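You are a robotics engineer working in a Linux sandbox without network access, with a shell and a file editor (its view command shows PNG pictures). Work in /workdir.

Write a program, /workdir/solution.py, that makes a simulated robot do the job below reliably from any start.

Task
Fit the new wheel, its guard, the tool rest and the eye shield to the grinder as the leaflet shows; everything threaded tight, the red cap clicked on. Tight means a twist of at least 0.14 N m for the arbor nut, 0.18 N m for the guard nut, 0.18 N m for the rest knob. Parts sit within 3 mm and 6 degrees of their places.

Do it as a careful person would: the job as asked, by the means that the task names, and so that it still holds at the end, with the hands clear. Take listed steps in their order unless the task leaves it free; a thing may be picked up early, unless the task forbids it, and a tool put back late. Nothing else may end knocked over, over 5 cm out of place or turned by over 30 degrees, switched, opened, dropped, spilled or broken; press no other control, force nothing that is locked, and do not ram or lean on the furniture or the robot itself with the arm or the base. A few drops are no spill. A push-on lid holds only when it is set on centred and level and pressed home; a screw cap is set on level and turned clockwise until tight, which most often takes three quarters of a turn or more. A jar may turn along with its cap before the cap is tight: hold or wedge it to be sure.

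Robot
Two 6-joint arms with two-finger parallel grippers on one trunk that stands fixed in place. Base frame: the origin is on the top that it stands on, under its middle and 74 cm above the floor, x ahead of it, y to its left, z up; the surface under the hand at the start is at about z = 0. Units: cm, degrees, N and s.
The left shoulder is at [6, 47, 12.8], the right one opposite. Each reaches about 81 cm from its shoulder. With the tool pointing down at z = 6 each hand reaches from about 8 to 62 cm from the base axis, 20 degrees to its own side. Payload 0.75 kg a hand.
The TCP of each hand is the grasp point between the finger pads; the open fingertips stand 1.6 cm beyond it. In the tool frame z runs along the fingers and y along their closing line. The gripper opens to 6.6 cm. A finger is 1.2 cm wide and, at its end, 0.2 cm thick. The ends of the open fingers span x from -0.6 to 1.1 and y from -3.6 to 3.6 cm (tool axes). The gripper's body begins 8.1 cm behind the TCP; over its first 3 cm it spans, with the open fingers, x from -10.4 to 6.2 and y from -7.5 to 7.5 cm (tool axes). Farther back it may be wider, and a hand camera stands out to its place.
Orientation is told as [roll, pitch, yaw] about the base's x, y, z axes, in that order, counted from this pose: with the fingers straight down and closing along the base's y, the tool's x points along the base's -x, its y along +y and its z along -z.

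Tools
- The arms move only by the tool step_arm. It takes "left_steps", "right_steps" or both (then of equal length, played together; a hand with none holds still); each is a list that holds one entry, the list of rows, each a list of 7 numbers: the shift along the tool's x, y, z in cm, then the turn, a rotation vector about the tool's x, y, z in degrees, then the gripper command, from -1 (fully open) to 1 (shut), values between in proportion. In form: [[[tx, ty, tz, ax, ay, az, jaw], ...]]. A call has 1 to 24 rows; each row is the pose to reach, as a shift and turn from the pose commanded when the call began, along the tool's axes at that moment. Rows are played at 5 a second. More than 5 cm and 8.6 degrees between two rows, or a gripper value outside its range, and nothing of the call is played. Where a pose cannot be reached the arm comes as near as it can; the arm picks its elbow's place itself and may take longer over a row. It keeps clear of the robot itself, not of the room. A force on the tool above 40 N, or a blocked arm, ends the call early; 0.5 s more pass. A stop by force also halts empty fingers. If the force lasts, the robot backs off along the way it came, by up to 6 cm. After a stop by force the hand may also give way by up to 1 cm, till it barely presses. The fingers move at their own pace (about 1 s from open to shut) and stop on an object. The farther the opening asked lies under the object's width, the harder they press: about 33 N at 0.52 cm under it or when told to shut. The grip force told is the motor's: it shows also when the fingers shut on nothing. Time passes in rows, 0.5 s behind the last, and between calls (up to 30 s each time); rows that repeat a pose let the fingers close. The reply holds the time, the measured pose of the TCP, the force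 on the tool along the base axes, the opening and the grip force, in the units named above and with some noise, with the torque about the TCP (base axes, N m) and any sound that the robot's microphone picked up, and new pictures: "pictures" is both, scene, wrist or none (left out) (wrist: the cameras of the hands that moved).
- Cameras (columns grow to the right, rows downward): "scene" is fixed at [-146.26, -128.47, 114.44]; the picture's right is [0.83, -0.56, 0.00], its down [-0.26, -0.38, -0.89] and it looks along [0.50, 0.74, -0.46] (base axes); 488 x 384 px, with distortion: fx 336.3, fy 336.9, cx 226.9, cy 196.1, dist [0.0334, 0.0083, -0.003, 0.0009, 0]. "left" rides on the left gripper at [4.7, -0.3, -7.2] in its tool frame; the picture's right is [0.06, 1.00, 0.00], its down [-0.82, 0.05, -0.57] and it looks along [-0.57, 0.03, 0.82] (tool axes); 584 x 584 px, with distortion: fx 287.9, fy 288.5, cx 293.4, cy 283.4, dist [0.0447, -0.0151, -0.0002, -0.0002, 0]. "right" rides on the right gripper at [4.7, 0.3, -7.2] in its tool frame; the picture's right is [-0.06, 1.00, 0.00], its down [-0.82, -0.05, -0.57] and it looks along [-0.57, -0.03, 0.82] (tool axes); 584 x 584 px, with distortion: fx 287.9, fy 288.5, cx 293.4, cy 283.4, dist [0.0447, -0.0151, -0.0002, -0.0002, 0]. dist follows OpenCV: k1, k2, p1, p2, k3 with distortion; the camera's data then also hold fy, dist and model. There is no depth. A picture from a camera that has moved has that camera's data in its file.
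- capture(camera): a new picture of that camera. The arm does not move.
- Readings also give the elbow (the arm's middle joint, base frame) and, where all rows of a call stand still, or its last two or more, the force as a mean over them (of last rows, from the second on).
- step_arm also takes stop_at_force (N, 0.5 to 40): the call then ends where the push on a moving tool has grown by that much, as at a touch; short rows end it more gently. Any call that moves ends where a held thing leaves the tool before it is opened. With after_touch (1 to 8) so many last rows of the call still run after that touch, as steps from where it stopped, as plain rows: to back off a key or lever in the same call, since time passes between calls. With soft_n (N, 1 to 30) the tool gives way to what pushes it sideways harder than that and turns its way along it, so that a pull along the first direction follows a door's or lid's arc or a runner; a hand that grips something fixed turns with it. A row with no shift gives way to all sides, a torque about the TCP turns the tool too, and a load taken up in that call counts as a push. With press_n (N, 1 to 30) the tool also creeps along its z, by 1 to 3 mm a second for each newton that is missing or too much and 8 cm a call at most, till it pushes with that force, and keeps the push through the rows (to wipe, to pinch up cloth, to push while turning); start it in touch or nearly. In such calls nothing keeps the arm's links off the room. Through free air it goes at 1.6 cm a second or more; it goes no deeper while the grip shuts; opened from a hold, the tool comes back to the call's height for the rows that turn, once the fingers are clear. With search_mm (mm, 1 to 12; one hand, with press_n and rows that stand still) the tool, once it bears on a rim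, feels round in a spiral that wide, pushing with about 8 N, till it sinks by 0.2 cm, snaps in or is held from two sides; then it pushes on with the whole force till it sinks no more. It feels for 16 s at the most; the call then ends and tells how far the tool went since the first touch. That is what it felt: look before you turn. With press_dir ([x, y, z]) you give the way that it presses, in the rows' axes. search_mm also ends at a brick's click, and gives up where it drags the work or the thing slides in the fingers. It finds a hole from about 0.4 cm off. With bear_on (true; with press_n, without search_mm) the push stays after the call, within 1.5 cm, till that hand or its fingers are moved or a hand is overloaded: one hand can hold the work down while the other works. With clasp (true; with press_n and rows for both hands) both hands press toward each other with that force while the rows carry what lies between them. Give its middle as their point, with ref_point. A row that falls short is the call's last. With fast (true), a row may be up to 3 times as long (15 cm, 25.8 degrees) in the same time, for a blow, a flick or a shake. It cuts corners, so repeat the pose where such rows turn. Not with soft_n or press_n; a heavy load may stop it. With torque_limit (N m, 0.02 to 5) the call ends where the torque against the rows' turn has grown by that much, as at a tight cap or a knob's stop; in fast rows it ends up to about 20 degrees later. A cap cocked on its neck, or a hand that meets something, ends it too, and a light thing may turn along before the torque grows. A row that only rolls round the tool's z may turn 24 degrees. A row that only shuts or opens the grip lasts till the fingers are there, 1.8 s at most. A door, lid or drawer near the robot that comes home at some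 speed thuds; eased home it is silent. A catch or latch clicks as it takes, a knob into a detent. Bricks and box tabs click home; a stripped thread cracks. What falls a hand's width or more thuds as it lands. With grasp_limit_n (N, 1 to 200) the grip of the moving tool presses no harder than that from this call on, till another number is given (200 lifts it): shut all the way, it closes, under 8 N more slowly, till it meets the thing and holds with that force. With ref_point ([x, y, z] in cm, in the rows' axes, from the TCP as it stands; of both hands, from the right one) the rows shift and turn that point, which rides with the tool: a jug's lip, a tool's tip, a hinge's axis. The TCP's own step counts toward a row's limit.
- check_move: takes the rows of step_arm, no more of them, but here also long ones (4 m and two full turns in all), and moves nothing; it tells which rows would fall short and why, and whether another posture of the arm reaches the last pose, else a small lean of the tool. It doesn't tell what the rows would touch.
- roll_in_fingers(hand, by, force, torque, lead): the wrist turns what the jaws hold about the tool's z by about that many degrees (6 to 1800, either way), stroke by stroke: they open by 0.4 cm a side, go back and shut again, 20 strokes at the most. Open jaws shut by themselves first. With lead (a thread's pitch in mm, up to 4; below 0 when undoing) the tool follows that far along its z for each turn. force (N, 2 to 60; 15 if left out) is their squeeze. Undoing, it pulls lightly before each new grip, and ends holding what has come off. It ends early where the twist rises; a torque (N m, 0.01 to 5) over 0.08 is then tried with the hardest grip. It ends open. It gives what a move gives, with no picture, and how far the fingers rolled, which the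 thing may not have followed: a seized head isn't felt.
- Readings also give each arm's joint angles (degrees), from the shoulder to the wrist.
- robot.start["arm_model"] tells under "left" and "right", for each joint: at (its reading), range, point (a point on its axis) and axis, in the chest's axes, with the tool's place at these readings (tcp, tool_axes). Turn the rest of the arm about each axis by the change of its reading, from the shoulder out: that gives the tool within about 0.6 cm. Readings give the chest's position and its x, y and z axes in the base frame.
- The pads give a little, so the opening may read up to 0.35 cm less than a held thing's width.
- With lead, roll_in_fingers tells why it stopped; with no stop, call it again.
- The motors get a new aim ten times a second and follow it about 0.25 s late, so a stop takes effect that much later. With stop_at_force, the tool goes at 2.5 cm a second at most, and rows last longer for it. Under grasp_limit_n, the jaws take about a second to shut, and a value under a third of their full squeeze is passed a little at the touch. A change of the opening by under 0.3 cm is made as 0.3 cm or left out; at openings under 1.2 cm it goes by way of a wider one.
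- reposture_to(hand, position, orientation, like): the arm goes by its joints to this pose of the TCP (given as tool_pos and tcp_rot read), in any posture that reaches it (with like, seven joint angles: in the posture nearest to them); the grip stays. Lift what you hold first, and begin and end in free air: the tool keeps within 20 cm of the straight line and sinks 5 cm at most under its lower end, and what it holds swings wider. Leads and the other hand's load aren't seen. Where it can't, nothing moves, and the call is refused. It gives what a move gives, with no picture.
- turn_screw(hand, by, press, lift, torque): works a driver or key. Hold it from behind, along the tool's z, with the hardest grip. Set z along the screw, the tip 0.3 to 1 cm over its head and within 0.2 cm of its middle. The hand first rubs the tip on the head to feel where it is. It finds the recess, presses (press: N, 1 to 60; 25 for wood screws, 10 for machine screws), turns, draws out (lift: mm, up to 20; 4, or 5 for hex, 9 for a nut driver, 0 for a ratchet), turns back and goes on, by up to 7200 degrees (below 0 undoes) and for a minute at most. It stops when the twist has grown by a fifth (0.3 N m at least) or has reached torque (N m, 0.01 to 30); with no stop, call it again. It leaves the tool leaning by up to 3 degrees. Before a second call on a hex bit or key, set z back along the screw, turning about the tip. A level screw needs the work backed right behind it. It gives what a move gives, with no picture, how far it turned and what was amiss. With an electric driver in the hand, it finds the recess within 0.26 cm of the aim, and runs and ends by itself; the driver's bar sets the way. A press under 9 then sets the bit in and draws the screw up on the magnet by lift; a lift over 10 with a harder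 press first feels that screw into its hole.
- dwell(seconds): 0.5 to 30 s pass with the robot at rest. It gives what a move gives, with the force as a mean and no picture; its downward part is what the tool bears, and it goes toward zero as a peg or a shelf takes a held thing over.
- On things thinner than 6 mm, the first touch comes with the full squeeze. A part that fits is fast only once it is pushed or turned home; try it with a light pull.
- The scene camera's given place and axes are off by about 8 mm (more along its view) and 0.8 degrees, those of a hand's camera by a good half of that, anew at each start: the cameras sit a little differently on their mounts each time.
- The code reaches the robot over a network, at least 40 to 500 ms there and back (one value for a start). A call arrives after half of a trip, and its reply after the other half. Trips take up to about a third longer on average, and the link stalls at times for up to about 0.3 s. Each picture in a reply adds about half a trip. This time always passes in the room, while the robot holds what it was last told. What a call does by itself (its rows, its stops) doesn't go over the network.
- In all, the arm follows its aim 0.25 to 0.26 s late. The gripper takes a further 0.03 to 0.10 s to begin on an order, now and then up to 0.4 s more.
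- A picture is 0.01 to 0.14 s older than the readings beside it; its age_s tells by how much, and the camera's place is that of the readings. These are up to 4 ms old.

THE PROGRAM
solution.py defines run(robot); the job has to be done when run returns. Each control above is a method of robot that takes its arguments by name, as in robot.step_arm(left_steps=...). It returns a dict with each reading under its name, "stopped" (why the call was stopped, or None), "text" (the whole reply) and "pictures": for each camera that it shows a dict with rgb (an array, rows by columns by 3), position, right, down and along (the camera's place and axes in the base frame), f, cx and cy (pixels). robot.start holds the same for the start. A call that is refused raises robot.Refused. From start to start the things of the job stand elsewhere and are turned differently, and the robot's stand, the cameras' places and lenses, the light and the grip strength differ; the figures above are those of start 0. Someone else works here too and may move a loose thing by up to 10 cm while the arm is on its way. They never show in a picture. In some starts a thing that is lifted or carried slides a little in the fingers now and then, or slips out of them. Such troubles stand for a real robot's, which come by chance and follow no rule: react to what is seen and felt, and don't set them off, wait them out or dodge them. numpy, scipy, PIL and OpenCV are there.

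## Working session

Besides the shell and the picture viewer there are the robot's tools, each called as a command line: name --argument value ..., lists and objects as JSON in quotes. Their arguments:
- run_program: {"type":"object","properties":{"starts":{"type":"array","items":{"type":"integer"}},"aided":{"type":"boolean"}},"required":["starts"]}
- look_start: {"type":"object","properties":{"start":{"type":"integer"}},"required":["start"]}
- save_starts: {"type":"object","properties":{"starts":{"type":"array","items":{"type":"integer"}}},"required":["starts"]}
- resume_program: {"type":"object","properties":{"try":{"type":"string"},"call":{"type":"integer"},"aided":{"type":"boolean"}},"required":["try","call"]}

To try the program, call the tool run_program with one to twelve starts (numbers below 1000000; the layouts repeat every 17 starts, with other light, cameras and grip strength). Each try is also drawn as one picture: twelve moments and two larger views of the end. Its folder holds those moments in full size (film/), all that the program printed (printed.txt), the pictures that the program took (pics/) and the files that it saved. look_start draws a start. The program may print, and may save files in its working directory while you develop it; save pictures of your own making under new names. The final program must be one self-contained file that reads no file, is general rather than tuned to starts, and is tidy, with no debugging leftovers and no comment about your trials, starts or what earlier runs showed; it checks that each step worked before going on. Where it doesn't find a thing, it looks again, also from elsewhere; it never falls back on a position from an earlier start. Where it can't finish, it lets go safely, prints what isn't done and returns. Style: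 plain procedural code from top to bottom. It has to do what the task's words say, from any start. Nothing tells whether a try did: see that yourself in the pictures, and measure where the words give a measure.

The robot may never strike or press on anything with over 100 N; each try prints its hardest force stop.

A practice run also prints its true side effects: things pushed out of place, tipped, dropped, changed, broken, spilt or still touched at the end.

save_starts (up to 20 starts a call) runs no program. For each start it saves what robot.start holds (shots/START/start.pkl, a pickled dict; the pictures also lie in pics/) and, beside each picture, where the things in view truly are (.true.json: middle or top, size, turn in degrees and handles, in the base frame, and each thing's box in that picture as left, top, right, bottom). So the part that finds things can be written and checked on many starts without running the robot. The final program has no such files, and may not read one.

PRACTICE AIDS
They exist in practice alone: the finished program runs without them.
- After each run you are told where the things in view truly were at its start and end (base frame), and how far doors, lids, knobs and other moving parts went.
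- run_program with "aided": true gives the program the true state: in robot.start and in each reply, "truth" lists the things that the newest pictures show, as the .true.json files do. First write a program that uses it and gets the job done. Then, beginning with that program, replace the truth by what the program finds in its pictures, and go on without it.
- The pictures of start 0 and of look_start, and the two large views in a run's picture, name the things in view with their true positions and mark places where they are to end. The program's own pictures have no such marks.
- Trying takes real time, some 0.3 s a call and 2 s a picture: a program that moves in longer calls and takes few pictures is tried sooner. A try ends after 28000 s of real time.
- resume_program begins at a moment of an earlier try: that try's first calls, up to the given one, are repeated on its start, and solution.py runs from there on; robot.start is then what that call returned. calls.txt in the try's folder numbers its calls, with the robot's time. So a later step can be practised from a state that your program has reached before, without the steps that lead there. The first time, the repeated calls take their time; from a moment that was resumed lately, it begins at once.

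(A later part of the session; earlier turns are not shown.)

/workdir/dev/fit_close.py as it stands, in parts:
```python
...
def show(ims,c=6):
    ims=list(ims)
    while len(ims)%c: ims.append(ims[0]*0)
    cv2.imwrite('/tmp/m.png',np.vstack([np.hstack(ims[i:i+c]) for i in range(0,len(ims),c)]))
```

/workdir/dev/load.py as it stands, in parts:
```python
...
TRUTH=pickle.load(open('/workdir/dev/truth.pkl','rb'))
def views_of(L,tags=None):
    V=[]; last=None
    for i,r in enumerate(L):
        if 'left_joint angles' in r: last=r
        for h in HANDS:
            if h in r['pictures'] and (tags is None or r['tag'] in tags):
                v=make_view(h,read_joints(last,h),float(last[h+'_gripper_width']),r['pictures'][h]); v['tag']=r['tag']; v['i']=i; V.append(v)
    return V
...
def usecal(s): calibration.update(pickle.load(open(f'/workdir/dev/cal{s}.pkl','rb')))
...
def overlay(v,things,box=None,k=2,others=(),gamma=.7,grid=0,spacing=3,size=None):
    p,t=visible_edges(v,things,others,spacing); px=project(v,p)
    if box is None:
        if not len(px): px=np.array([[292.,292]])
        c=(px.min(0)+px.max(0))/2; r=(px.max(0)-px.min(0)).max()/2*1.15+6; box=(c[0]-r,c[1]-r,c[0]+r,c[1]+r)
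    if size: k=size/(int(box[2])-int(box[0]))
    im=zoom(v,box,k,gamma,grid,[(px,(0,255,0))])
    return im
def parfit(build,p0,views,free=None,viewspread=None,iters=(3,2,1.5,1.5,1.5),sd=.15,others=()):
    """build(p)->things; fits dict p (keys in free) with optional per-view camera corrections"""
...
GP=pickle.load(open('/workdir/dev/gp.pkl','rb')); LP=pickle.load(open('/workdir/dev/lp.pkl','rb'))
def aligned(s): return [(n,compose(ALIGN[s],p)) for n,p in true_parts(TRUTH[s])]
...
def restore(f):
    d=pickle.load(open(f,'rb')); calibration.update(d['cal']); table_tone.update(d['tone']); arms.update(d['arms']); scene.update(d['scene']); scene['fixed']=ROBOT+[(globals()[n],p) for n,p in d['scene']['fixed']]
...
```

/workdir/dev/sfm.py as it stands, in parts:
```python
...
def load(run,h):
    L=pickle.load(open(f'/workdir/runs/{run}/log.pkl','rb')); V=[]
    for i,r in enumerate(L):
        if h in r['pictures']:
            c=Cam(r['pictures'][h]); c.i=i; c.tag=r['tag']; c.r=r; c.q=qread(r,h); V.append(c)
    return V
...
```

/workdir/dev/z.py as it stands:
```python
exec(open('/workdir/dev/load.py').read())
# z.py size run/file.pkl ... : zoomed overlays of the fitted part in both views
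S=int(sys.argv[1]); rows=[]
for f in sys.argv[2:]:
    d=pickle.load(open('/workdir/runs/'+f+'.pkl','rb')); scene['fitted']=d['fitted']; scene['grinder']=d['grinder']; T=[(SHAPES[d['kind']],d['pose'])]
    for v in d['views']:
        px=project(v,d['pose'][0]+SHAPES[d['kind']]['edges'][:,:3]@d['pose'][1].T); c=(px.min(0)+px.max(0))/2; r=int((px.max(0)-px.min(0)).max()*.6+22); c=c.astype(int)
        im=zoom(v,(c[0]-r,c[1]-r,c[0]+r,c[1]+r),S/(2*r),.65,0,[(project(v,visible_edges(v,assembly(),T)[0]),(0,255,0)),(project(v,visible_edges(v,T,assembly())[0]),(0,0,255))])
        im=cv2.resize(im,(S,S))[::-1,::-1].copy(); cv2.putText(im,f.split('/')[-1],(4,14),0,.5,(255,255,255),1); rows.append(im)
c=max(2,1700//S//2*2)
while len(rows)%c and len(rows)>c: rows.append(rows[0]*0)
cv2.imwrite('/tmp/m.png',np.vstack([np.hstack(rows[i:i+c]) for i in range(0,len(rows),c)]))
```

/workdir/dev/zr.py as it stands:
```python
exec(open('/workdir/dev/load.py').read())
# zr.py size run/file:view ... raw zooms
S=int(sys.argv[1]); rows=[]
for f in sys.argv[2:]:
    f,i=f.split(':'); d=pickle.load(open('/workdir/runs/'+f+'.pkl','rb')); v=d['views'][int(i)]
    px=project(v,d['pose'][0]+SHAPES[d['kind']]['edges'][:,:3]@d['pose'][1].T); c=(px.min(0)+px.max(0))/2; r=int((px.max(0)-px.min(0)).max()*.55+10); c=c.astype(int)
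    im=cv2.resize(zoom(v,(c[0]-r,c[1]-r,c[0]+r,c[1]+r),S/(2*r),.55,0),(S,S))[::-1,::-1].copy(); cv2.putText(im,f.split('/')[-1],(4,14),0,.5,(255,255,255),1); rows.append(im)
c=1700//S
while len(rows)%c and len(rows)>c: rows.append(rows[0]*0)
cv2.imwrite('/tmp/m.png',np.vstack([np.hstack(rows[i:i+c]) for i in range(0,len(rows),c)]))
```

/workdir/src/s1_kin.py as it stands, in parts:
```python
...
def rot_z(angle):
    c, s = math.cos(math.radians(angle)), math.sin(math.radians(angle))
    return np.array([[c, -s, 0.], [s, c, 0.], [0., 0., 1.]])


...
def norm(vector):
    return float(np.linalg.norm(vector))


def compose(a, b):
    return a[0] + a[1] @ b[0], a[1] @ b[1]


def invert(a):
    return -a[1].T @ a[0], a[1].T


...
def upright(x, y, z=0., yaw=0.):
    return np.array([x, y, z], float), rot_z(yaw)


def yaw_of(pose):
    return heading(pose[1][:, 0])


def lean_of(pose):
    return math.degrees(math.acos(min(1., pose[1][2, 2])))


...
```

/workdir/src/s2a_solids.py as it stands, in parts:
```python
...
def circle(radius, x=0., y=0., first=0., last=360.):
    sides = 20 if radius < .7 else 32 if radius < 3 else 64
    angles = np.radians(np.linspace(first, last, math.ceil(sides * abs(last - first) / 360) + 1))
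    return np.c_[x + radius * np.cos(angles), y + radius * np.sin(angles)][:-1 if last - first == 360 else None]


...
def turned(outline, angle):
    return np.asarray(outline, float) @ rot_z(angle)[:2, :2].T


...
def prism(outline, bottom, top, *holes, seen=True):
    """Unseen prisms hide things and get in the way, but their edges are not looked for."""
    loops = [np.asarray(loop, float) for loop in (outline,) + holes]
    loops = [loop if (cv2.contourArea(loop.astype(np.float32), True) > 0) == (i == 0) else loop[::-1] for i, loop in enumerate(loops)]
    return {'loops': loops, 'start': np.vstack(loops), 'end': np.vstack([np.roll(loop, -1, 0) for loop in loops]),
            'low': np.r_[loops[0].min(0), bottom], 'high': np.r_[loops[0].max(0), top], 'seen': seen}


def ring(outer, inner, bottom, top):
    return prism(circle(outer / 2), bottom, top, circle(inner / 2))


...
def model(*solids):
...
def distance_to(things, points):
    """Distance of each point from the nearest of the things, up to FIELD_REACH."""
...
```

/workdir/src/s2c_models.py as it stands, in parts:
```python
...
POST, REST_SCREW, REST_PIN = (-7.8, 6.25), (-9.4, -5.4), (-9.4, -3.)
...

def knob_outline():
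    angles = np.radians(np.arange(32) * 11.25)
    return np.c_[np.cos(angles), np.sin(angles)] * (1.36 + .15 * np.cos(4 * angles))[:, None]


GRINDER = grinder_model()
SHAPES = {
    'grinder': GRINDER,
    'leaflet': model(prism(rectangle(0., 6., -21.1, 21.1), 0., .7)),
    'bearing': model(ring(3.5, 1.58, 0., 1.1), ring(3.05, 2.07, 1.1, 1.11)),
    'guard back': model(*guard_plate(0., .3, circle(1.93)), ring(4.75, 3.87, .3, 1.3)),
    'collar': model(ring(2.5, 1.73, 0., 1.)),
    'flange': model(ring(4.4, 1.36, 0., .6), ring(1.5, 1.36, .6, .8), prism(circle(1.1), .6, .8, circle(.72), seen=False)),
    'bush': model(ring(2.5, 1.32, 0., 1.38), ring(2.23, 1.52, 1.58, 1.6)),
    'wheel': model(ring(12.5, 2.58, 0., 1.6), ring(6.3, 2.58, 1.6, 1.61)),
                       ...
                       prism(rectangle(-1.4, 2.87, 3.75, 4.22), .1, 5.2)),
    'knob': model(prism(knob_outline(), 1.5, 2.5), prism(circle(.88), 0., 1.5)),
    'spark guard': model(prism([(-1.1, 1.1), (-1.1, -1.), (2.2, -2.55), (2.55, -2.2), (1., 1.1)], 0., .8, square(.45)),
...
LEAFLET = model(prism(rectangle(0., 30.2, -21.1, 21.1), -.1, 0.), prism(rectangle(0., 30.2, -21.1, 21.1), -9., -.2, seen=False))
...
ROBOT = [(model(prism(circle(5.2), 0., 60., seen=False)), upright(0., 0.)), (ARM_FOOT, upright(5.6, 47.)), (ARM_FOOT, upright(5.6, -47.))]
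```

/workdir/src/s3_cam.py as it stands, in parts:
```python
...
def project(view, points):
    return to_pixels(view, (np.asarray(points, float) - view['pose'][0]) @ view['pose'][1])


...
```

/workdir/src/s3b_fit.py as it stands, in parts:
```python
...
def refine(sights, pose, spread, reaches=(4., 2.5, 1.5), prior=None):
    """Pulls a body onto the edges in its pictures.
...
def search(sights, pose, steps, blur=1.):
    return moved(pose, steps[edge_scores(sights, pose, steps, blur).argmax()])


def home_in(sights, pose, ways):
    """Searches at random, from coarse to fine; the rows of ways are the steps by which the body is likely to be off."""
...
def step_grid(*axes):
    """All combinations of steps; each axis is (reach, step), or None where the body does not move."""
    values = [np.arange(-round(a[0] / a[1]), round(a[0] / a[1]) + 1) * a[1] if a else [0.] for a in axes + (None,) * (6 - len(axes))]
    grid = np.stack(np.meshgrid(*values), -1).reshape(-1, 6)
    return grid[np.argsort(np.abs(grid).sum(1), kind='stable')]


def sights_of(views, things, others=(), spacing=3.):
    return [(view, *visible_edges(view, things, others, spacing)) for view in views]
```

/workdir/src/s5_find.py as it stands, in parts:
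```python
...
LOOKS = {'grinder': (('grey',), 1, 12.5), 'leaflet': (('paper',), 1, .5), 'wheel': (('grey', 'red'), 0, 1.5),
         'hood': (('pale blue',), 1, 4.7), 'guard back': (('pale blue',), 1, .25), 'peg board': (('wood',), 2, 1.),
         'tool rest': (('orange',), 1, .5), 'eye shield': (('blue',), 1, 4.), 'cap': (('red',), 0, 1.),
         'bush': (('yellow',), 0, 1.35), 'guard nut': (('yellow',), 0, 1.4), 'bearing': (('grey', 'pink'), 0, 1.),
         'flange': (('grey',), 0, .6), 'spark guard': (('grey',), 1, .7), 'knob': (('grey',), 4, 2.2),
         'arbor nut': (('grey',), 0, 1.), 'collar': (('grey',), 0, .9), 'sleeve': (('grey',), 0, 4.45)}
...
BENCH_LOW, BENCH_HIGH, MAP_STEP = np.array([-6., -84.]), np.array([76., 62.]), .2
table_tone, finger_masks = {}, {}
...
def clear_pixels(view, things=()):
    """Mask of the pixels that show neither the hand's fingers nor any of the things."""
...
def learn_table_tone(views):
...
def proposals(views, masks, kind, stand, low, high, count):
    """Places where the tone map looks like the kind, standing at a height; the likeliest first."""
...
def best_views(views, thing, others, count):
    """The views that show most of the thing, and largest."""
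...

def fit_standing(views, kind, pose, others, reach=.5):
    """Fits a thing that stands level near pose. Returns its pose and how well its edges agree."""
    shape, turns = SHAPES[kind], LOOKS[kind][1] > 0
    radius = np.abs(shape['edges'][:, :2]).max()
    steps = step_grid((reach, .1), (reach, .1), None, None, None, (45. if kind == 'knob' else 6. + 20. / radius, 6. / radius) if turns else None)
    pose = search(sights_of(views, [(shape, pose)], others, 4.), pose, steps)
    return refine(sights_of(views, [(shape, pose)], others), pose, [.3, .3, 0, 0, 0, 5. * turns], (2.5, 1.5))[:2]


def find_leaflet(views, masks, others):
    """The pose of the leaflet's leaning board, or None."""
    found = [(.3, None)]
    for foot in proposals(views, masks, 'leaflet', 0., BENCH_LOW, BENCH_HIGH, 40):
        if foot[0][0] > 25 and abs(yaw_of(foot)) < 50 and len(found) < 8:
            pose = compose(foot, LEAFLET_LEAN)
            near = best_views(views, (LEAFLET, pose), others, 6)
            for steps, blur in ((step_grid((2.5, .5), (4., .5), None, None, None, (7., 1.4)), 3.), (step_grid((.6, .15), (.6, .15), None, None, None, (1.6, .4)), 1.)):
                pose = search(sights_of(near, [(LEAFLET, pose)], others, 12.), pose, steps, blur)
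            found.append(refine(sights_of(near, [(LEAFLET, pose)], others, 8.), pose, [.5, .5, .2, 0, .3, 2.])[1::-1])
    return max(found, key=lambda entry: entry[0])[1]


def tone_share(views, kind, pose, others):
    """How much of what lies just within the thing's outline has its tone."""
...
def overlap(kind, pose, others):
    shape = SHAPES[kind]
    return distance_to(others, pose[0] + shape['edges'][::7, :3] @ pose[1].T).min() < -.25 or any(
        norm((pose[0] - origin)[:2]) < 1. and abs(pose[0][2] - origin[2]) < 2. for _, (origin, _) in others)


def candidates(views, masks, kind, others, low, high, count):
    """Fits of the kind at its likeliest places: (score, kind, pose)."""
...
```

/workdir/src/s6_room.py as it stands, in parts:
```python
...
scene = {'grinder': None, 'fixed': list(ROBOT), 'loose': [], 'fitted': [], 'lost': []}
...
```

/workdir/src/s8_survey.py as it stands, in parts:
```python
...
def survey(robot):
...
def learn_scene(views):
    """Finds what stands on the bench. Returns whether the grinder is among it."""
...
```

View /tmp/m.png

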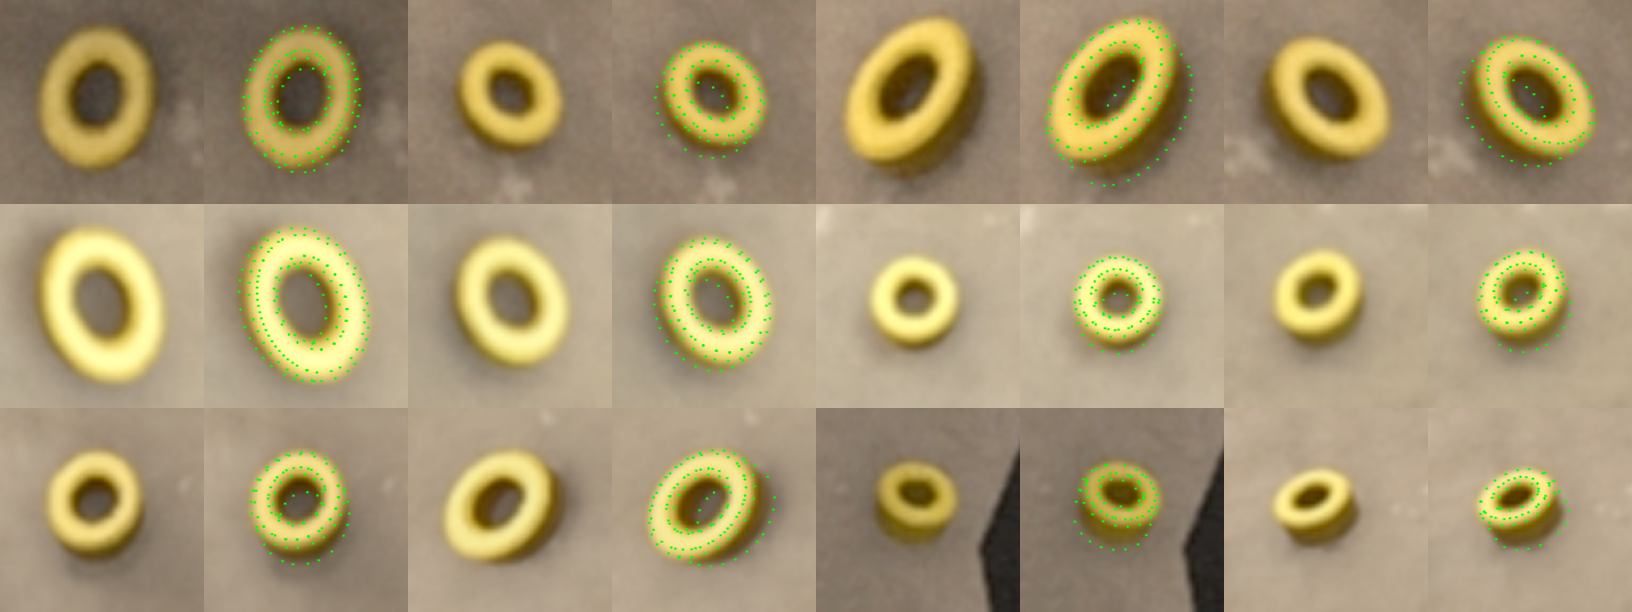

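```bash
cd /workdir; rm -f /tmp/m.png; python dev/zr.py 280 015_start1/pick148:0 015_start1/aim153:0 015_start1/aim153:1 015_start1/aim157:1 015_start1/seen168:0 015_start1/seen168:1 && cp /tmp/m.png /tmp/m1.png && python dev/z.py 280 015_start1/pick148 015_start1/aim153 015_start1/aim157 && python -c "
import cv2,numpy as np
a,b=cv2.imread('/tmp/m1.png'),cv2.imread('/tmp/m.png'); w=max(a.shape[1],b.shape[1]); f=lambda x:np.pad(x,((0,0),(0,w-x.shape[1]),(0,0))); cv2.imwrite('/tmp/m.png',np.vstack([f(a),f(b)]))"; cat dev/fit_close.py
```

```text
exec(open('/workdir/dev/load.py').read())
def localviews(specs,shape):
    V=[]
    for f in specs:
        f,i=f.split(':'); d=pickle.load(open('/workdir/runs/'+f+'.pkl','rb')); v=dict(d['views'][int(i)])
        pose=home_in(sights_of([v],[(shape,d['pose'])]),d['pose'],np.diag([.2,.2,.3,1,1,0])[:5])
        v['pose']=compose(invert(pose),v['pose']); v['tool']=compose(invert(pose),v['tool']); V.append(v)
    return V
def fit(build,p0,specs,free=None,**k):
    V=localviews(specs,build(p0)); b=lambda p:[(build(p),upright(0,0))]
    p=parfit(b,p0,V,free,[.15,.15,.15,.3,.3,.3],iters=(3,2.5,2,1.5,1.5,1.5),**k)
    return [cv2.resize(overlay(v,b(p),size=280),(280,280))[::-1,::-1] for v in V]
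def show(ims,c=6):
    ims=list(ims)
    while len(ims)%c: ims.append(ims[0]*0)
    cv2.imwrite('/tmp/m.png',np.vstack([np.hstack(ims[i:i+c]) for i in range(0,len(ims),c)]))
```

View /tmp/m.png

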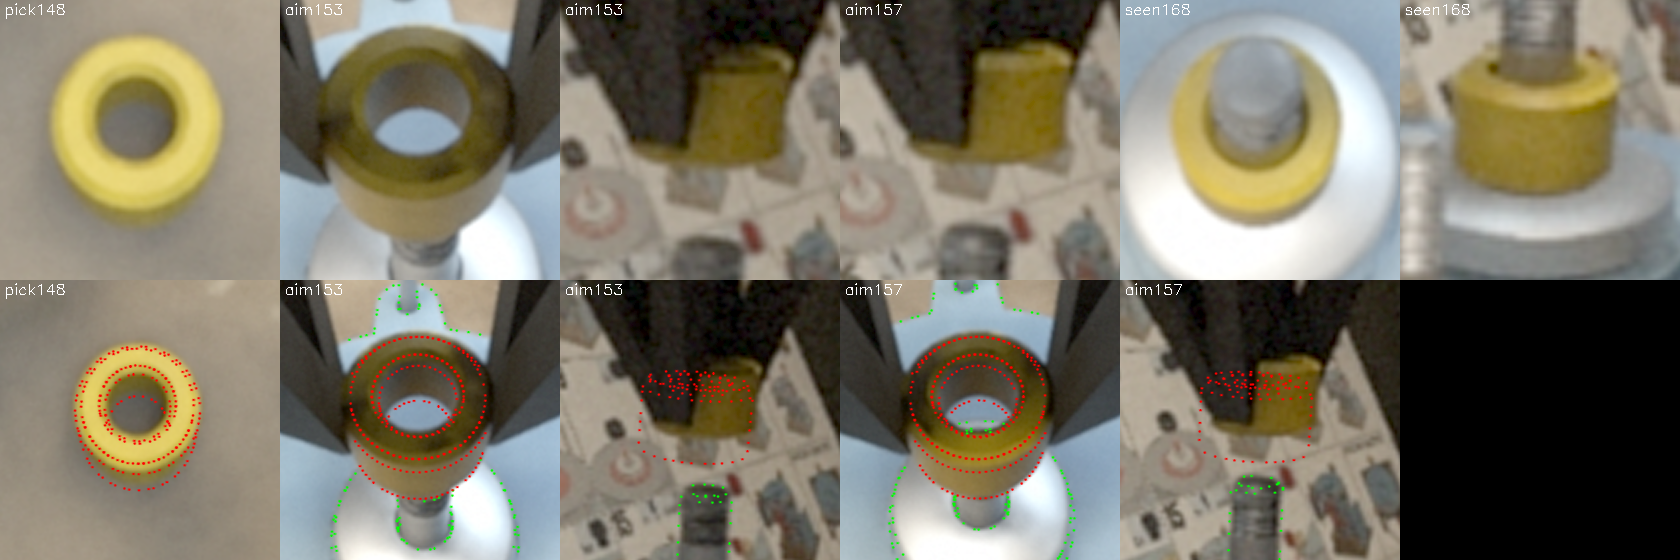

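```bash
cd /workdir; cat > /tmp/d3.py <<'E'
exec(open('/workdir/dev/fit_close.py').read())
FAR=[]
for s in (0,1,3,5,6):
    restore(f'/workdir/runs/016_start{s}/state.pkl'); V=pickle.load(open(f'/workdir/runs/016_start{s}/survey.pkl','rb'))['views']
    pose=[p for n,p in aligned(s) if n=='bush'][0]; near=best_views(V,(SHAPES['bush'],pose),scene['fixed'],4); FAR.append((near,pose,list(scene['fixed'])))
specs=['015_start1/pick148:0','015_start1/aim153:0','015_start1/aim153:1','015_start1/aim157:1','015_start1/seen168:0','015_start1/seen168:1']
def test(m):
    SHAPES['bush']=m; far=[fit_standing(n,'bush',p,o)[1] for n,p,o in FAR]; close=[]
    for f in specs:
        f,i=f.split(':'); d=pickle.load(open('/workdir/runs/'+f+'.pkl','rb')); v=d['views'][int(i)]; w=np.diag([.2,.2,.3,1,1,0])[:5]
        p=home_in(sights_of([v],[(m,d['pose'])]),d['pose'],w); close.append(refine(sights_of([v],[(m,p)]),p,w,(2.5,1.5))[1])
    return np.array(far),np.array(close)
for name,m in {'cur':SHAPES['bush'],'plain1.6':model(ring(2.5,1.32,0,1.6)),'plain1.45':model(ring(2.5,1.32,0,1.45)),'plain1.38':model(ring(2.5,1.32,0,1.38)),'.15-1.45':model(ring(2.5,1.32,.15,1.45)),'.15-1.38':model(ring(2.5,1.32,.15,1.38)),'.25-1.4':model(ring(2.5,1.32,.25,1.4)),'.15-1.45 2.45':model(ring(2.45,1.32,.15,1.45)),'.15-1.45 1.25':model(ring(2.5,1.25,.15,1.45)),'.15-1.45 1.4':model(ring(2.5,1.4,.15,1.45))}.items(): print(name,*test(m))
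E
python /tmp/d3.py
```

```text
cur [0.5  0.47 0.57 0.62 0.56] [0.61 0.77 0.57 0.47 0.53 0.65]
plain1.6 [0.54 0.58 0.65 0.64 0.69] [0.78 0.79 0.6  0.6  0.66 0.64]
plain1.45 [0.65 0.64 0.72 0.76 0.73] [0.8  0.85 0.62 0.55 0.65 0.71]
plain1.38 [0.69 0.67 0.73 0.78 0.73] [0.78 0.87 0.63 0.63 0.65 0.71]
.15-1.45 [0.68 0.66 0.76 0.78 0.74] [0.8  0.89 0.58 0.6  0.64 0.71]
.15-1.38 [0.71 0.67 0.76 0.79 0.75] [0.8  0.89 0.57 0.59 0.65 0.64]
.25-1.4 [0.7  0.69 0.78 0.79 0.75] [0.8  0.86 0.54 0.52 0.65 0.59]
.15-1.45 2.45 [0.71 0.67 0.79 0.82 0.77] [0.74 0.89 0.61 0.58 0.65 0.73]
.15-1.45 1.25 [0.71 0.7  0.78 0.8  0.77] [0.85 0.72 0.6  0.59 0.66 0.72]
.15-1.45 1.4 [0.62 0.61 0.72 0.74 0.69] [0.65 0.76 0.6  0.6  0.67 0.69]
```

```bash
cd /workdir; python - <<'E'
import re
f='src/s2c_models.py'; s=open(f).read()
s=s.replace("model(ring(2.5, 1.32, 0., 1.38), ring(2.23, 1.52, 1.58, 1.6))","model(ring(2.48, 1.3, .08, 1.43))")
s=s.replace("model(ring(4.4, 1.36, 0., .6), ring(1.5, 1.36, .6, .8), prism(circle(1.1), .6, .8, circle(.72), seen=False))","model(ring(4.4, 1.36, 0., .67), ring(1.5, 1.36, .67, .8), prism(circle(1.1), .67, .8, circle(.72), seen=False))")
open(f,'w').write(s)
E
cat /tmp/t5.py; cat dev/mkstate.py dev/data.py; ls dev/*.pkl | tr '\n' ' '; cat src/s4_cal.py | sed -n '95,140p'
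```

```text
exec(open('/workdir/dev/load.py').read())
for s in map(int,sys.argv[1:]):
    t=time.time()
    scene.update(grinder=GP[s],fixed=ROBOT+[(GRINDER,GP[s]),(LEAFLET,LP[s])],loose=[{'kind':n,'pose':p} for n,p in aligned(s)],fitted=[]); o=[]
    for step in STEPS:
        kind=step[0]
        for k in range(3):
            if not [p for p in scene['loose'] if p['kind']==kind]: break
            t1=time.time(); m=plan_move(step); t1=time.time()-t1
            if m['cost']==math.inf: o.append(f'[{kind} INF]'); break
            if m.get('staged') or m['cost']>4: o.append(f"{kind}{'>' if m.get('staged') else ':'}{m['hand'][0]}{m['grasp']['tilt']:.0f}/{m['cost']:.1f}"+(f'({t1:.0f}s)' if t1>5 else ''))
            if m.get('staged'): m['part']['pose']=m['to']
            else: scene['loose']=[p for p in scene['loose'] if p is not m['part']]; break
        scene['fitted'].append({'kind':kind,'pose':seat_of(step)})
    print(s,round(time.time()-t),*o,sep=' | ',flush=True)
exec(open('/workdir/dev/load.py').read())
r=sys.argv[1]; os.chdir('/workdir/runs/'+r)
src=open('/workdir/dev/dbg.py').read().replace("OUT=open('out.txt','w')","OUT=sys.stdout"); exec(src)
restore('state.pkl'); V=pickle.load(open('survey.pkl','rb'))['views']; scene['fixed']=list(ROBOT); scene['loose']=[]
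t=time.time(); print(learn_scene(V),time.time()-t); dump()
s=int(r.split('start')[1]); T=aligned(s%17)
for p in scene['loose']:
    d=min((norm((p['pose'][0]-q[0])),wrap(yaw_of(p['pose'])-yaw_of(q))) for n,q in T if n==p['kind'])
    print(p['kind'],p['pose'][0],round(p['score'],2),np.array(d))
print(scene['grinder'][0],yaw_of(scene['grinder']))
import pickle,glob,json,numpy as np
def runof(s): return f'/workdir/runs/005_start{s}' if s<12 else f'/workdir/runs/006_start{s}'
def log(s): return pickle.load(open(runof(s)+'/log.pkl','rb'))
def truth(L):
    T={}
    for r in L:
        for t in r.get('truth',[]): T[(t['name'],tuple(t['centre']))]=t
    return list(T.values())
dev/align.pkl dev/cal0.pkl dev/cal1.pkl dev/cal10.pkl dev/cal11.pkl dev/cal12.pkl dev/cal13.pkl dev/cal14.pkl dev/cal15.pkl dev/cal16.pkl dev/cal2.pkl dev/cal3.pkl dev/cal4.pkl dev/cal5.pkl dev/cal6.pkl dev/cal7.pkl dev/cal8.pkl dev/cal9.pkl dev/gp.pkl dev/lp.pkl dev/truth.pkl             pull[part] += sureness @ (errors[part] - mount)
        errors = errors - np.linalg.solve(normal, pull)
    for hand in HANDS:
        calibration[hand] = errors[12 * HANDS.index(hand):][:12]
    for view in views:
        pose_view(view)
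    return np.linalg.norm(misses(errors), axis=1)


def finger_outline(opening):
    """Points and tangents, in the tool frame, of the fingers' edges that stand out against the table."""
    corners = FINGER_CORNERS[:6] + (0, opening / 2, 0)
    lines = [(a, b, 8) for a, b in zip(corners[:, 2] - (0, .02, 0), corners[1:, 2] - (0, .02, 0))]
    lines[0] = (corners[0, 2] - (0, .07, 0),) + lines[0][1:]
    if opening > 3:
        lines += [(corners[0, 0], corners[5, 0], 30), (corners[0, 0] + (.2, 0, 0), corners[0, 1] - (.2, 0, 0), 6)]
    points = np.vstack([np.linspace(a, b, 2 * count + 1)[1::2] for a, b, count in lines])
    tangents = np.vstack([np.tile((b - a) / norm(b - a), (count, 1)) for a, b, count in lines])
    return np.vstack([points, points * (1, -1, 1)]), np.vstack([tangents, tangents * (1, -1, 1)])


def mount_from_fingers(hand, views):
    """The camera's errors on its mount as the outline of the fingers tells them, and how sure that is."""
    nominal, mount = camera_mount(hand, np.zeros(12)), camera_mount(hand, calibration[hand])

    def errors(fingers):
        position, axes = compose(invert(fingers), mount)
        return np.r_[position - nominal[0], vec_of(nominal[1].T @ axes)]

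    sights = [(dict(view, pose=mount), *finger_outline(view['opening'])) for view in views if view['hand'] == hand]
    fingers, _, covariance = refine(sights, upright(0, 0), [.15, .15, .15, .5, .5, .5], (12, 7, 4, 2.5, 1.5))
    slope = np.stack([(errors(moved(fingers, 1e-3 * unit)) - errors(fingers)) / 1e-3 for unit in np.eye(6)], 1)
    return errors(fingers), np.linalg.inv(slope @ (covariance + np.diag([.012, .012, .012, .04, .04, .04]) ** 2) @ slope.T)


def calibrate(views):
    """Finds the arms' and cameras' errors from the survey. Returns whether the result is sound."""
    matches = coarse_matches(views)
    if len(matches) < 10:
        return False
    solve_calibration(views, matches, (10., 3., 1., .5, .3))
    fingers = {hand: mount_from_fingers(hand, views) for hand in HANDS}
    matches = fine_matches(views)
    return len(matches) >= 10 and np.median(solve_calibration(views, matches, (.3, .2, .15, .15), fingers)) < .2
```

```bash
cd /workdir; cat > dev/detect_all.py <<'E'
exec(open('/workdir/dev/load.py').read())
for s in map(int,sys.argv[1:]):
    usecal(s); finger_masks.clear(); V=views_of(loadlog(s))[-24:] if s not in (12,15) else [v for v in views_of(loadlog(s)) if v['tag'] not in ('jaw','other')][-24:]
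    scene.update(fixed=list(ROBOT),loose=[]); ok=learn_scene(V); T=aligned(s); out=[]
    for n,q in T:
        c=[p for p in scene['loose'] if p['kind']==n and norm(p['pose'][0]-q[0])<1.]
        if not c: out.append(f'MISS {n} {q[0].round()}')
        elif c[0]['score']<.6: out.append(f"{n} {c[0]['score']:.2f}")
    out+=[f"FALSE {p['kind']} {p['pose'][0].round()} {p['score']:.2f}" for p in scene['loose'] if not any(n==p['kind'] and norm(p['pose'][0]-q[0])<1. for n,q in T)]
    print(s,len(V),len(scene['fixed']),*out,sep=' | ',flush=True)
E
export OMP_NUM_THREADS=1 OPENBLAS_NUM_THREADS=1; (python dev/detect_all.py 0 1 2 3 4 5 6 7 8 > /tmp/da.txt 2>&1 &) ; python dev/detect_all.py 9 10 11 12 13 14 15 16 > /tmp/db.txt 2>&1; sleep 35; cat /tmp/da.txt /tmp/db.txt
```

```text
0 | 24 | 6 | knob 0.57
1 | 24 | 6 | MISS knob [ 21. -39.   0.] | FALSE block [49. 13.  0.] 0.78
2 | 24 | 6
3 | 24 | 6
4 | 24 | 6
5 | 24 | 6
6 | 24 | 6 | eye shield 0.56 | MISS knob [ 45. -32.   0.]
7 | 24 | 6 | hood 0.57 | knob 0.54 | FALSE peg board [ 32. -34.  -0.] 0.63
9 | 24 | 6
10 | 24 | 6 | knob 0.56
11 | 24 | 6 | MISS flange [12. 35.  0.]
12 | 24 | 6 | knob 0.52
13 | 24 | 6 | FALSE cap [15. 19. -0.] 0.74
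14 | 24 | 6 | knob 0.52
15 | 24 | 6 | knob 0.59
16 | 24 | 6
```

```bash
cd /workdir; rm -f /tmp/m.png; cat /tmp/da.txt | tail -1; python - <<'E'
import glob,pickle
for f in sorted(glob.glob('runs/016_start[016]/[pas]*[0-9].pkl')):
    d=pickle.load(open(f,'rb'))
    if isinstance(d,dict) and d.get('kind')=='knob': print(f[5:-4],end=' ')
E
python dev/zr.py 280 016_start1/pick036:0 016_start1/pick037:0 016_start1/aim045:0 016_start1/aim045:1 016_start1/seen053:0 016_start1/seen079:0 && cp /tmp/m.png /tmp/m1.png && python dev/z.py 280 016_start1/pick036 016_start1/pick037 016_start1/aim045 016_start1/seen053 016_start1/seen079 && python -c "
import cv2,numpy as np
a,b=cv2.imread('/tmp/m1.png'),cv2.imread('/tmp/m.png'); w=max(a.shape[1],b.shape[1]); f=lambda x:np.pad(x,((0,0),(0,w-x.shape[1]),(0,0))); cv2.imwrite('/tmp/m.png',np.vstack([f(a),f(b)]))"
```

```text
8 | 24 | 6 | knob 0.51
016_start0/aim049 016_start0/aim051 016_start0/pick037 016_start0/pick038 016_start0/seen059 016_start0/seen068 016_start0/seen077 016_start0/seen083 016_start1/aim045 016_start1/aim148 016_start1/pick036 016_start1/pick037 016_start1/pick154 016_start1/seen053 016_start1/seen062 016_start1/seen071 016_start1/seen079 016_start1/seen088 016_start1/seen100 016_start1/seen112 016_start1/seen123 016_start1/seen132 016_start1/seen141 
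```

View /tmp/m.png

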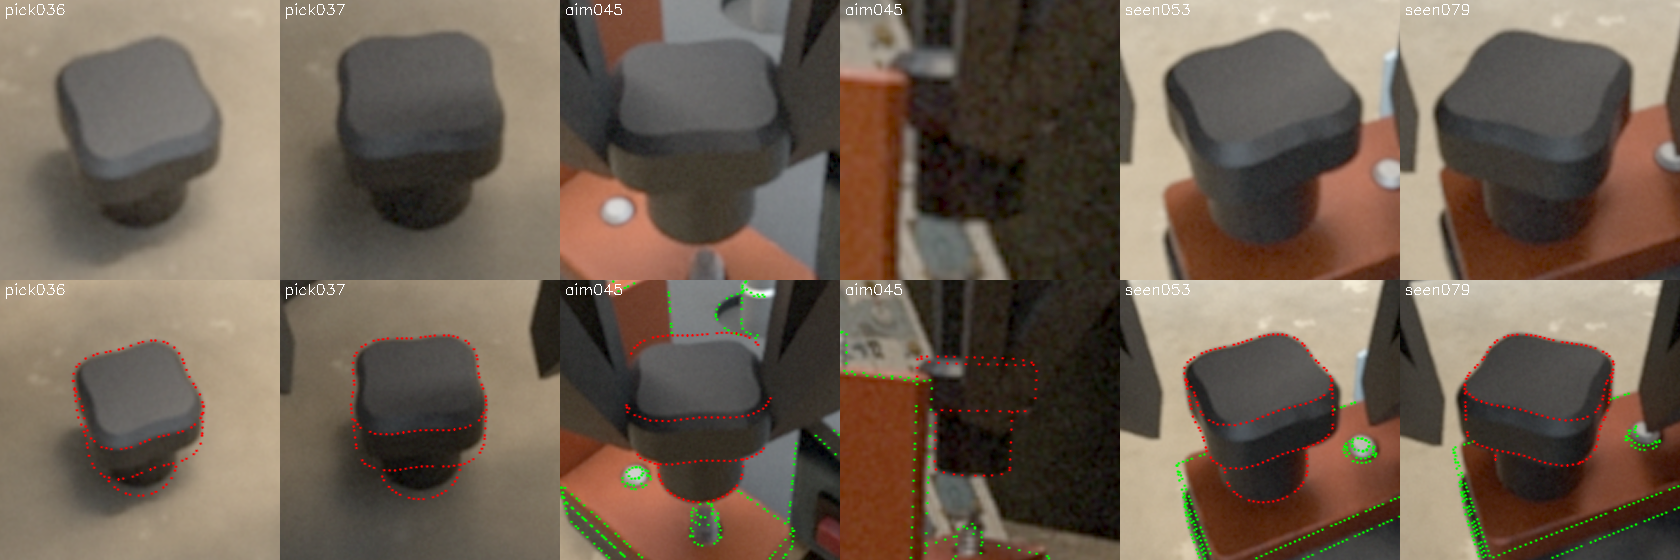

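```bash
cd /workdir; rm -f /tmp/m.png; cat > /tmp/d4.py <<'E'
exec(open('/workdir/dev/fit_close.py').read())
def outl(r,a): 
    t=np.radians(np.arange(32)*11.25); return np.c_[np.cos(t),np.sin(t)]*(r+a*np.cos(4*t))[:,None]
def build(p): return model(prism(outl(p['r'],p['a']),p['h0'],p['h1']),prism(outl(p['rt'],p['at']),p['h2']-.02,p['h2']),prism(circle(p['n']),0.,p['h0']))
p0=dict(r=1.38,a=.13,h0=1.5,h1=2.25,rt=1.2,at=.13,h2=2.5,n=.88)
V=[]
for f in ['016_start1/pick036','016_start1/pick037','016_start0/pick037','016_start0/pick038','016_start1/seen053','016_start1/seen062','016_start1/seen071','016_start1/seen079','016_start0/seen059','016_start0/seen068','016_start0/seen077','016_start0/seen083']:
    d=pickle.load(open('/workdir/runs/'+f+'.pkl','rb')); v=dict(d['views'][0]); m=build(p0); best=(0,)
    c=d['pose'][0] if 'pick' in f else compose(d['grinder'],upright(*REST_SCREW,13.5))[0]
    for yaw in range(0,90,15):
        w=np.diag([.08,.08,.02 if 'pick' in f else .25,.3,.3,8]); pose=c,rot_z(yaw)
        pose=home_in(sights_of([v],[(m,pose)]),pose,w); pose,a,_=refine(sights_of([v],[(m,pose)]),pose,w,(2.5,1.5))
        if a>best[0]: best=a,pose
    pose=best[1]; print(f,round(best[0],2),pose[0]-c,round(lean_of(pose),1))
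    v['pose']=compose(invert(pose),v['pose']); v['tool']=compose(invert(pose),v['tool']); V.append(v)
b=lambda p:[(build(p),upright(0,0))]
p=parfit(b,p0,V,[k for k in p0 if k!='h2'],[.15,.15,.15,.3,.3,.3],iters=(3,2.5,2,1.5,1.5,1.5))
show([cv2.resize(overlay(v,b(p),size=280),(280,280))[::-1,::-1] for v in V])
print([t['size'] for t in TRUTH[0] if 'knob' in t['name']])
E
python /tmp/d4.py
```

```text
016_start1/pick036 0.69 [-0.17  0.1  -0.01] 0.6
016_start1/pick037 0.6 [-0.22  0.07 -0.03] 0.6
016_start0/pick037 0.6 [-0.12 -0.15 -0.01] 0.2
016_start0/pick038 0.54 [-0.16 -0.12 -0.03] 0.5
016_start1/seen053 0.69 [-0.15  0.11  0.26] 0.9
016_start1/seen062 0.66 [-0.16  0.06  0.12] 1.0
016_start1/seen071 0.7 [-0.16  0.1  -0.08] 0.9
016_start1/seen079 0.68 [-0.19  0.07 -0.25] 0.9
016_start0/seen059 0.69 [-0.06  0.12  0.3 ] 0.6
016_start0/seen068 0.68 [-0.07  0.14  0.09] 0.4
016_start0/seen077 0.66 [-0.08  0.14 -0.06] 0.8
016_start0/seen083 0.66 [ 0.06 -0.03 -0.1 ] 0.2
agree 0.716 r=1.37 a=0.15 h0=1.57 h1=2.27 rt=1.17 at=0.16 n=0.90
[[3.0, 3.0, 2.5]]
```

View /tmp/m.png

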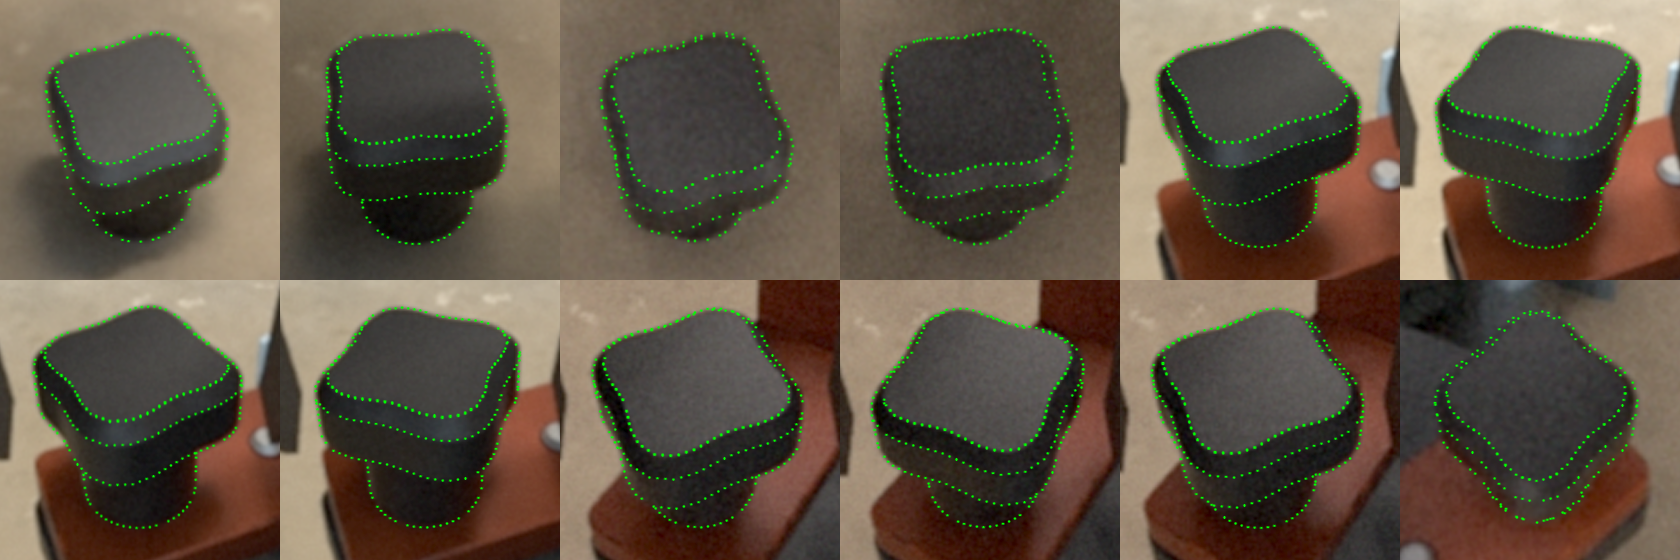

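```bash
cd /workdir; cat > /tmp/d5.py <<'E'
exec(open('/workdir/dev/load.py').read())
def outl(r,a): 
    t=np.radians(np.arange(32)*11.25); return np.c_[np.cos(t),np.sin(t)]*(r+a*np.cos(4*t))[:,None]
M={'old':SHAPES['knob'],'cham':model(prism(outl(1.37,.15),1.57,2.27),prism(outl(1.17,.16),2.48,2.5),prism(circle(.9),0.,1.57)),
 'plain':model(prism(outl(1.37,.15),1.57,2.33),prism(circle(.9),0.,1.57)),'plain2':model(prism(outl(1.33,.15),1.57,2.38),prism(circle(.9),0.,1.57)),'plain3':model(prism(outl(1.35,.15),1.62,2.33),prism(circle(.88),.1,1.62))}
R={k:[] for k in M}; TS=[]
for s in range(17):
    usecal(s); finger_masks.clear(); V=[v for v in views_of(loadlog(s)) if v['tag'] not in ('jaw','other')][-24:]; learn_table_tone(V)
    o=ROBOT+[(GRINDER,GP[s])]; T=[p for n,p in aligned(s) if n=='knob']
    if not T: continue
    for k,m in M.items():
        SHAPES['knob']=m; near=best_views(V,(m,T[0]),o,4); p,a=fit_standing(near,'knob',T[0],o); R[k].append(a)
    TS.append(tone_share(near,'knob',p,o))
for k in R: print(k,np.array(R[k]))
print(np.array(TS))
E
python /tmp/d5.py
```

```text
old [0.63 0.64 0.61 0.73 0.65 0.72 0.65 0.69 0.57 0.66 0.59 0.68 0.6  0.65 0.65 0.6  0.62]
cham [0.69 0.75 0.69 0.79 0.64 0.77 0.73 0.78 0.63 0.81 0.69 0.75 0.72 0.77 0.7  0.7  0.74]
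plain [0.66 0.73 0.68 0.78 0.73 0.79 0.74 0.79 0.69 0.75 0.64 0.69 0.7  0.76 0.7  0.7  0.7 ]
plain2 [0.68 0.7  0.67 0.78 0.74 0.78 0.73 0.82 0.69 0.72 0.61 0.7  0.7  0.76 0.71 0.69 0.71]
plain3 [0.68 0.71 0.69 0.81 0.78 0.81 0.76 0.85 0.73 0.76 0.65 0.72 0.74 0.8  0.73 0.73 0.7 ]
[0.56 0.79 0.61 0.74 0.48 0.71 0.68 0.65 0.56 0.59 0.66 0.81 0.69 0.62 0.79 0.69 0.61]
```

```bash
cd /workdir; python - <<'E'
f='src/s2c_models.py'; s=open(f).read()
s=s.replace("""def knob_outline():
    angles = np.radians(np.arange(32) * 11.25)
    return np.c_[np.cos(angles), np.sin(angles)] * (1.36 + .15 * np.cos(4 * angles))[:, None]""","""def knob_outline(radius):
    angles = np.radians(np.arange(32) * 11.25)
    return np.c_[np.cos(angles), np.sin(angles)] * (radius + .15 * np.cos(4 * angles))[:, None]""")
s=s.replace("model(prism(knob_outline(), 1.5, 2.5), prism(circle(.88), 0., 1.5))","model(prism(knob_outline(1.37), 1.57, 2.27), prism(knob_outline(1.17), 2.48, 2.5), prism(circle(.9), 0., 1.57))")
open(f,'w').write(s)
E
cat > /tmp/d6.py <<'E'
exec(open('/workdir/dev/load.py').read())
for s,kind in ((1,'knob'),(6,'knob'),(11,'flange'),(8,'knob'),(12,'knob')):
    usecal(s); finger_masks.clear(); V=[v for v in views_of(loadlog(s)) if v['tag'] not in ('jaw','other')][-24:]; learn_table_tone(V)
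    o=ROBOT+[(GRINDER,GP[s]),(LEAFLET,LP[s])]+[(SHAPES[n],p) for n,p in aligned(s) if n in('wheel','hood','guard back','block')]; masks=[clear_pixels(v,o) for v in V]
    P=proposals(V,masks,kind,0.,BENCH_LOW,BENCH_HIGH,40)
    for n,T in aligned(s):
        if n==kind:
            r=[(i,round(norm(p[0]-T[0]),2)) for i,p in enumerate(P) if norm(p[0]-T[0])<1.5]; near=best_views(V,(SHAPES[kind],T),o,4)
            print(s,kind,T[0],r,len(near),[round(fit_standing(near,kind,P[i],o)[1],2) for i,_ in r],round(fit_standing(near,kind,T,o)[1],2),overlap(kind,T,o))
E
python /tmp/d6.py
```

```text
1 knob [ 20.73 -38.57   0.  ] [(0, 0.08)] 4 [0.74] 0.76 False
6 knob [ 44.9  -31.87   0.  ] [(0, 0.13)] 4 [0.59] 0.73 False
11 flange [23.29 26.1   0.  ] [(0, 0.15)] 4 [0.78] 0.77 False
11 flange [11.84 35.44  0.  ] [(1, 0.23)] 3 [0.73] 0.71 False
8 knob [ 49.39 -40.01   0.  ] [(0, 0.21)] 4 [0.55] 0.63 False
12 knob [24.44  8.31  0.  ] [(0, 0.1)] 4 [0.65] 0.71 False
```

```bash
cd /workdir; python - <<'E'
f='src/s5_find.py'; s=open(f).read()
old=s[s.index("def fit_standing"):s.index("def find_leaflet")]
new='''def starting_turns(kind, pose):
    """The pose; for the knob, whose turn a rough look doesn't tell, three turns of it."""
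    return [(pose[0], rot_z(angle) @ pose[1]) for angle in ((0., -30., 30.) if kind == 'knob' else (0.,))]


def fit_standing(views, kind, pose, others, reach=.5):
    """Fits a thing that stands level near pose. Returns its pose and how well its edges agree."""
    shape, turns, fits = SHAPES[kind], LOOKS[kind][1] > 0, []
    radius = np.abs(shape['edges'][:, :2]).max()
    steps = step_grid((reach, .1), (reach, .1), None, None, None, (6. + 20. / radius, 6. / radius) if turns else None)
    for start in starting_turns(kind, pose):
        fit = search(sights_of(views, [(shape, start)], others, 4.), start, steps)
        fits.append(refine(sights_of(views, [(shape, fit)], others), fit, [.3, .3, 0, 0, 0, 5. * turns], (2.5, 1.5))[:2])
    fit, agreement = max(fits, key=lambda entry: entry[1])
    if kind == 'knob':
        fit = fit[0], rot_z((yaw_of(fit) - yaw_of(pose) + 45.) % 90. - 45.) @ pose[1]
    return fit, agreement


'''
s=s.replace(old,new); open(f,'w').write(s)
E
cat >> /tmp/d6.py <<'E'
            if kind=='flange': print(tone_share(near,kind,T,o),[(round(c[0],2),c[2][0].round()) for c in candidates(V,masks,kind,o,BENCH_LOW,BENCH_HIGH,9)][:3],distance_to(ROBOT,T[0]+SHAPES[kind]['edges'][::7,:3]).min())
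E
python /tmp/d6.py
```

```text
1 knob [ 20.73 -38.57   0.  ] [(0, 0.08)] 4 [0.76] 0.76 False
6 knob [ 44.9  -31.87   0.  ] [(0, 0.13)] 4 [0.73] 0.73 False
11 flange [23.29 26.1   0.  ] [(0, 0.15)] 4 [0.78] 0.77 False
0.771226167678833 [(0.78, array([23., 26., -0.])), (0.73, array([12., 36.,  0.])), (0.3, array([ 24., -53.,  -0.]))] 4.0
11 flange [11.84 35.44  0.  ] [(1, 0.23)] 3 [0.73] 0.71 False
0.7119826078414917 [(0.78, array([23., 26., -0.])), (0.73, array([12., 36.,  0.])), (0.3, array([ 24., -53.,  -0.]))] -0.22399999
8 knob [ 49.39 -40.01   0.  ] [(0, 0.21)] 4 [0.63] 0.63 False
12 knob [24.44  8.31  0.  ] [(0, 0.1)] 4 [0.72] 0.71 False
```

```bash
cd /workdir; rm -f /tmp/m.png; cat > /tmp/d7.py <<'E'
exec(open('/workdir/dev/load.py').read())
s=11; usecal(s); V=views_of(loadlog(s))[-24:]
F=model(prism(turned(circle(11.4)[::8], 22.5), 0., 2.2),prism(circle(7.), 2.2, 17.))
T=[p for n,p in aligned(s) if n=='flange'][1]; near=best_views(V,(SHAPES['flange'],T),[],3); ims=[]
for v in near:
    c=project(v,T[0]).astype(int); ims.append(overlay(v,[(F,upright(5.6,47.)),(SHAPES['flange'],T)],(c[0]-140,c[1]-140,c[0]+140,c[1]+140),2,gamma=.55)[::-1,::-1])
cv2.imwrite('/tmp/m.png',np.hstack(ims))
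E
python /tmp/d7.py
```

```text
(no output)
```

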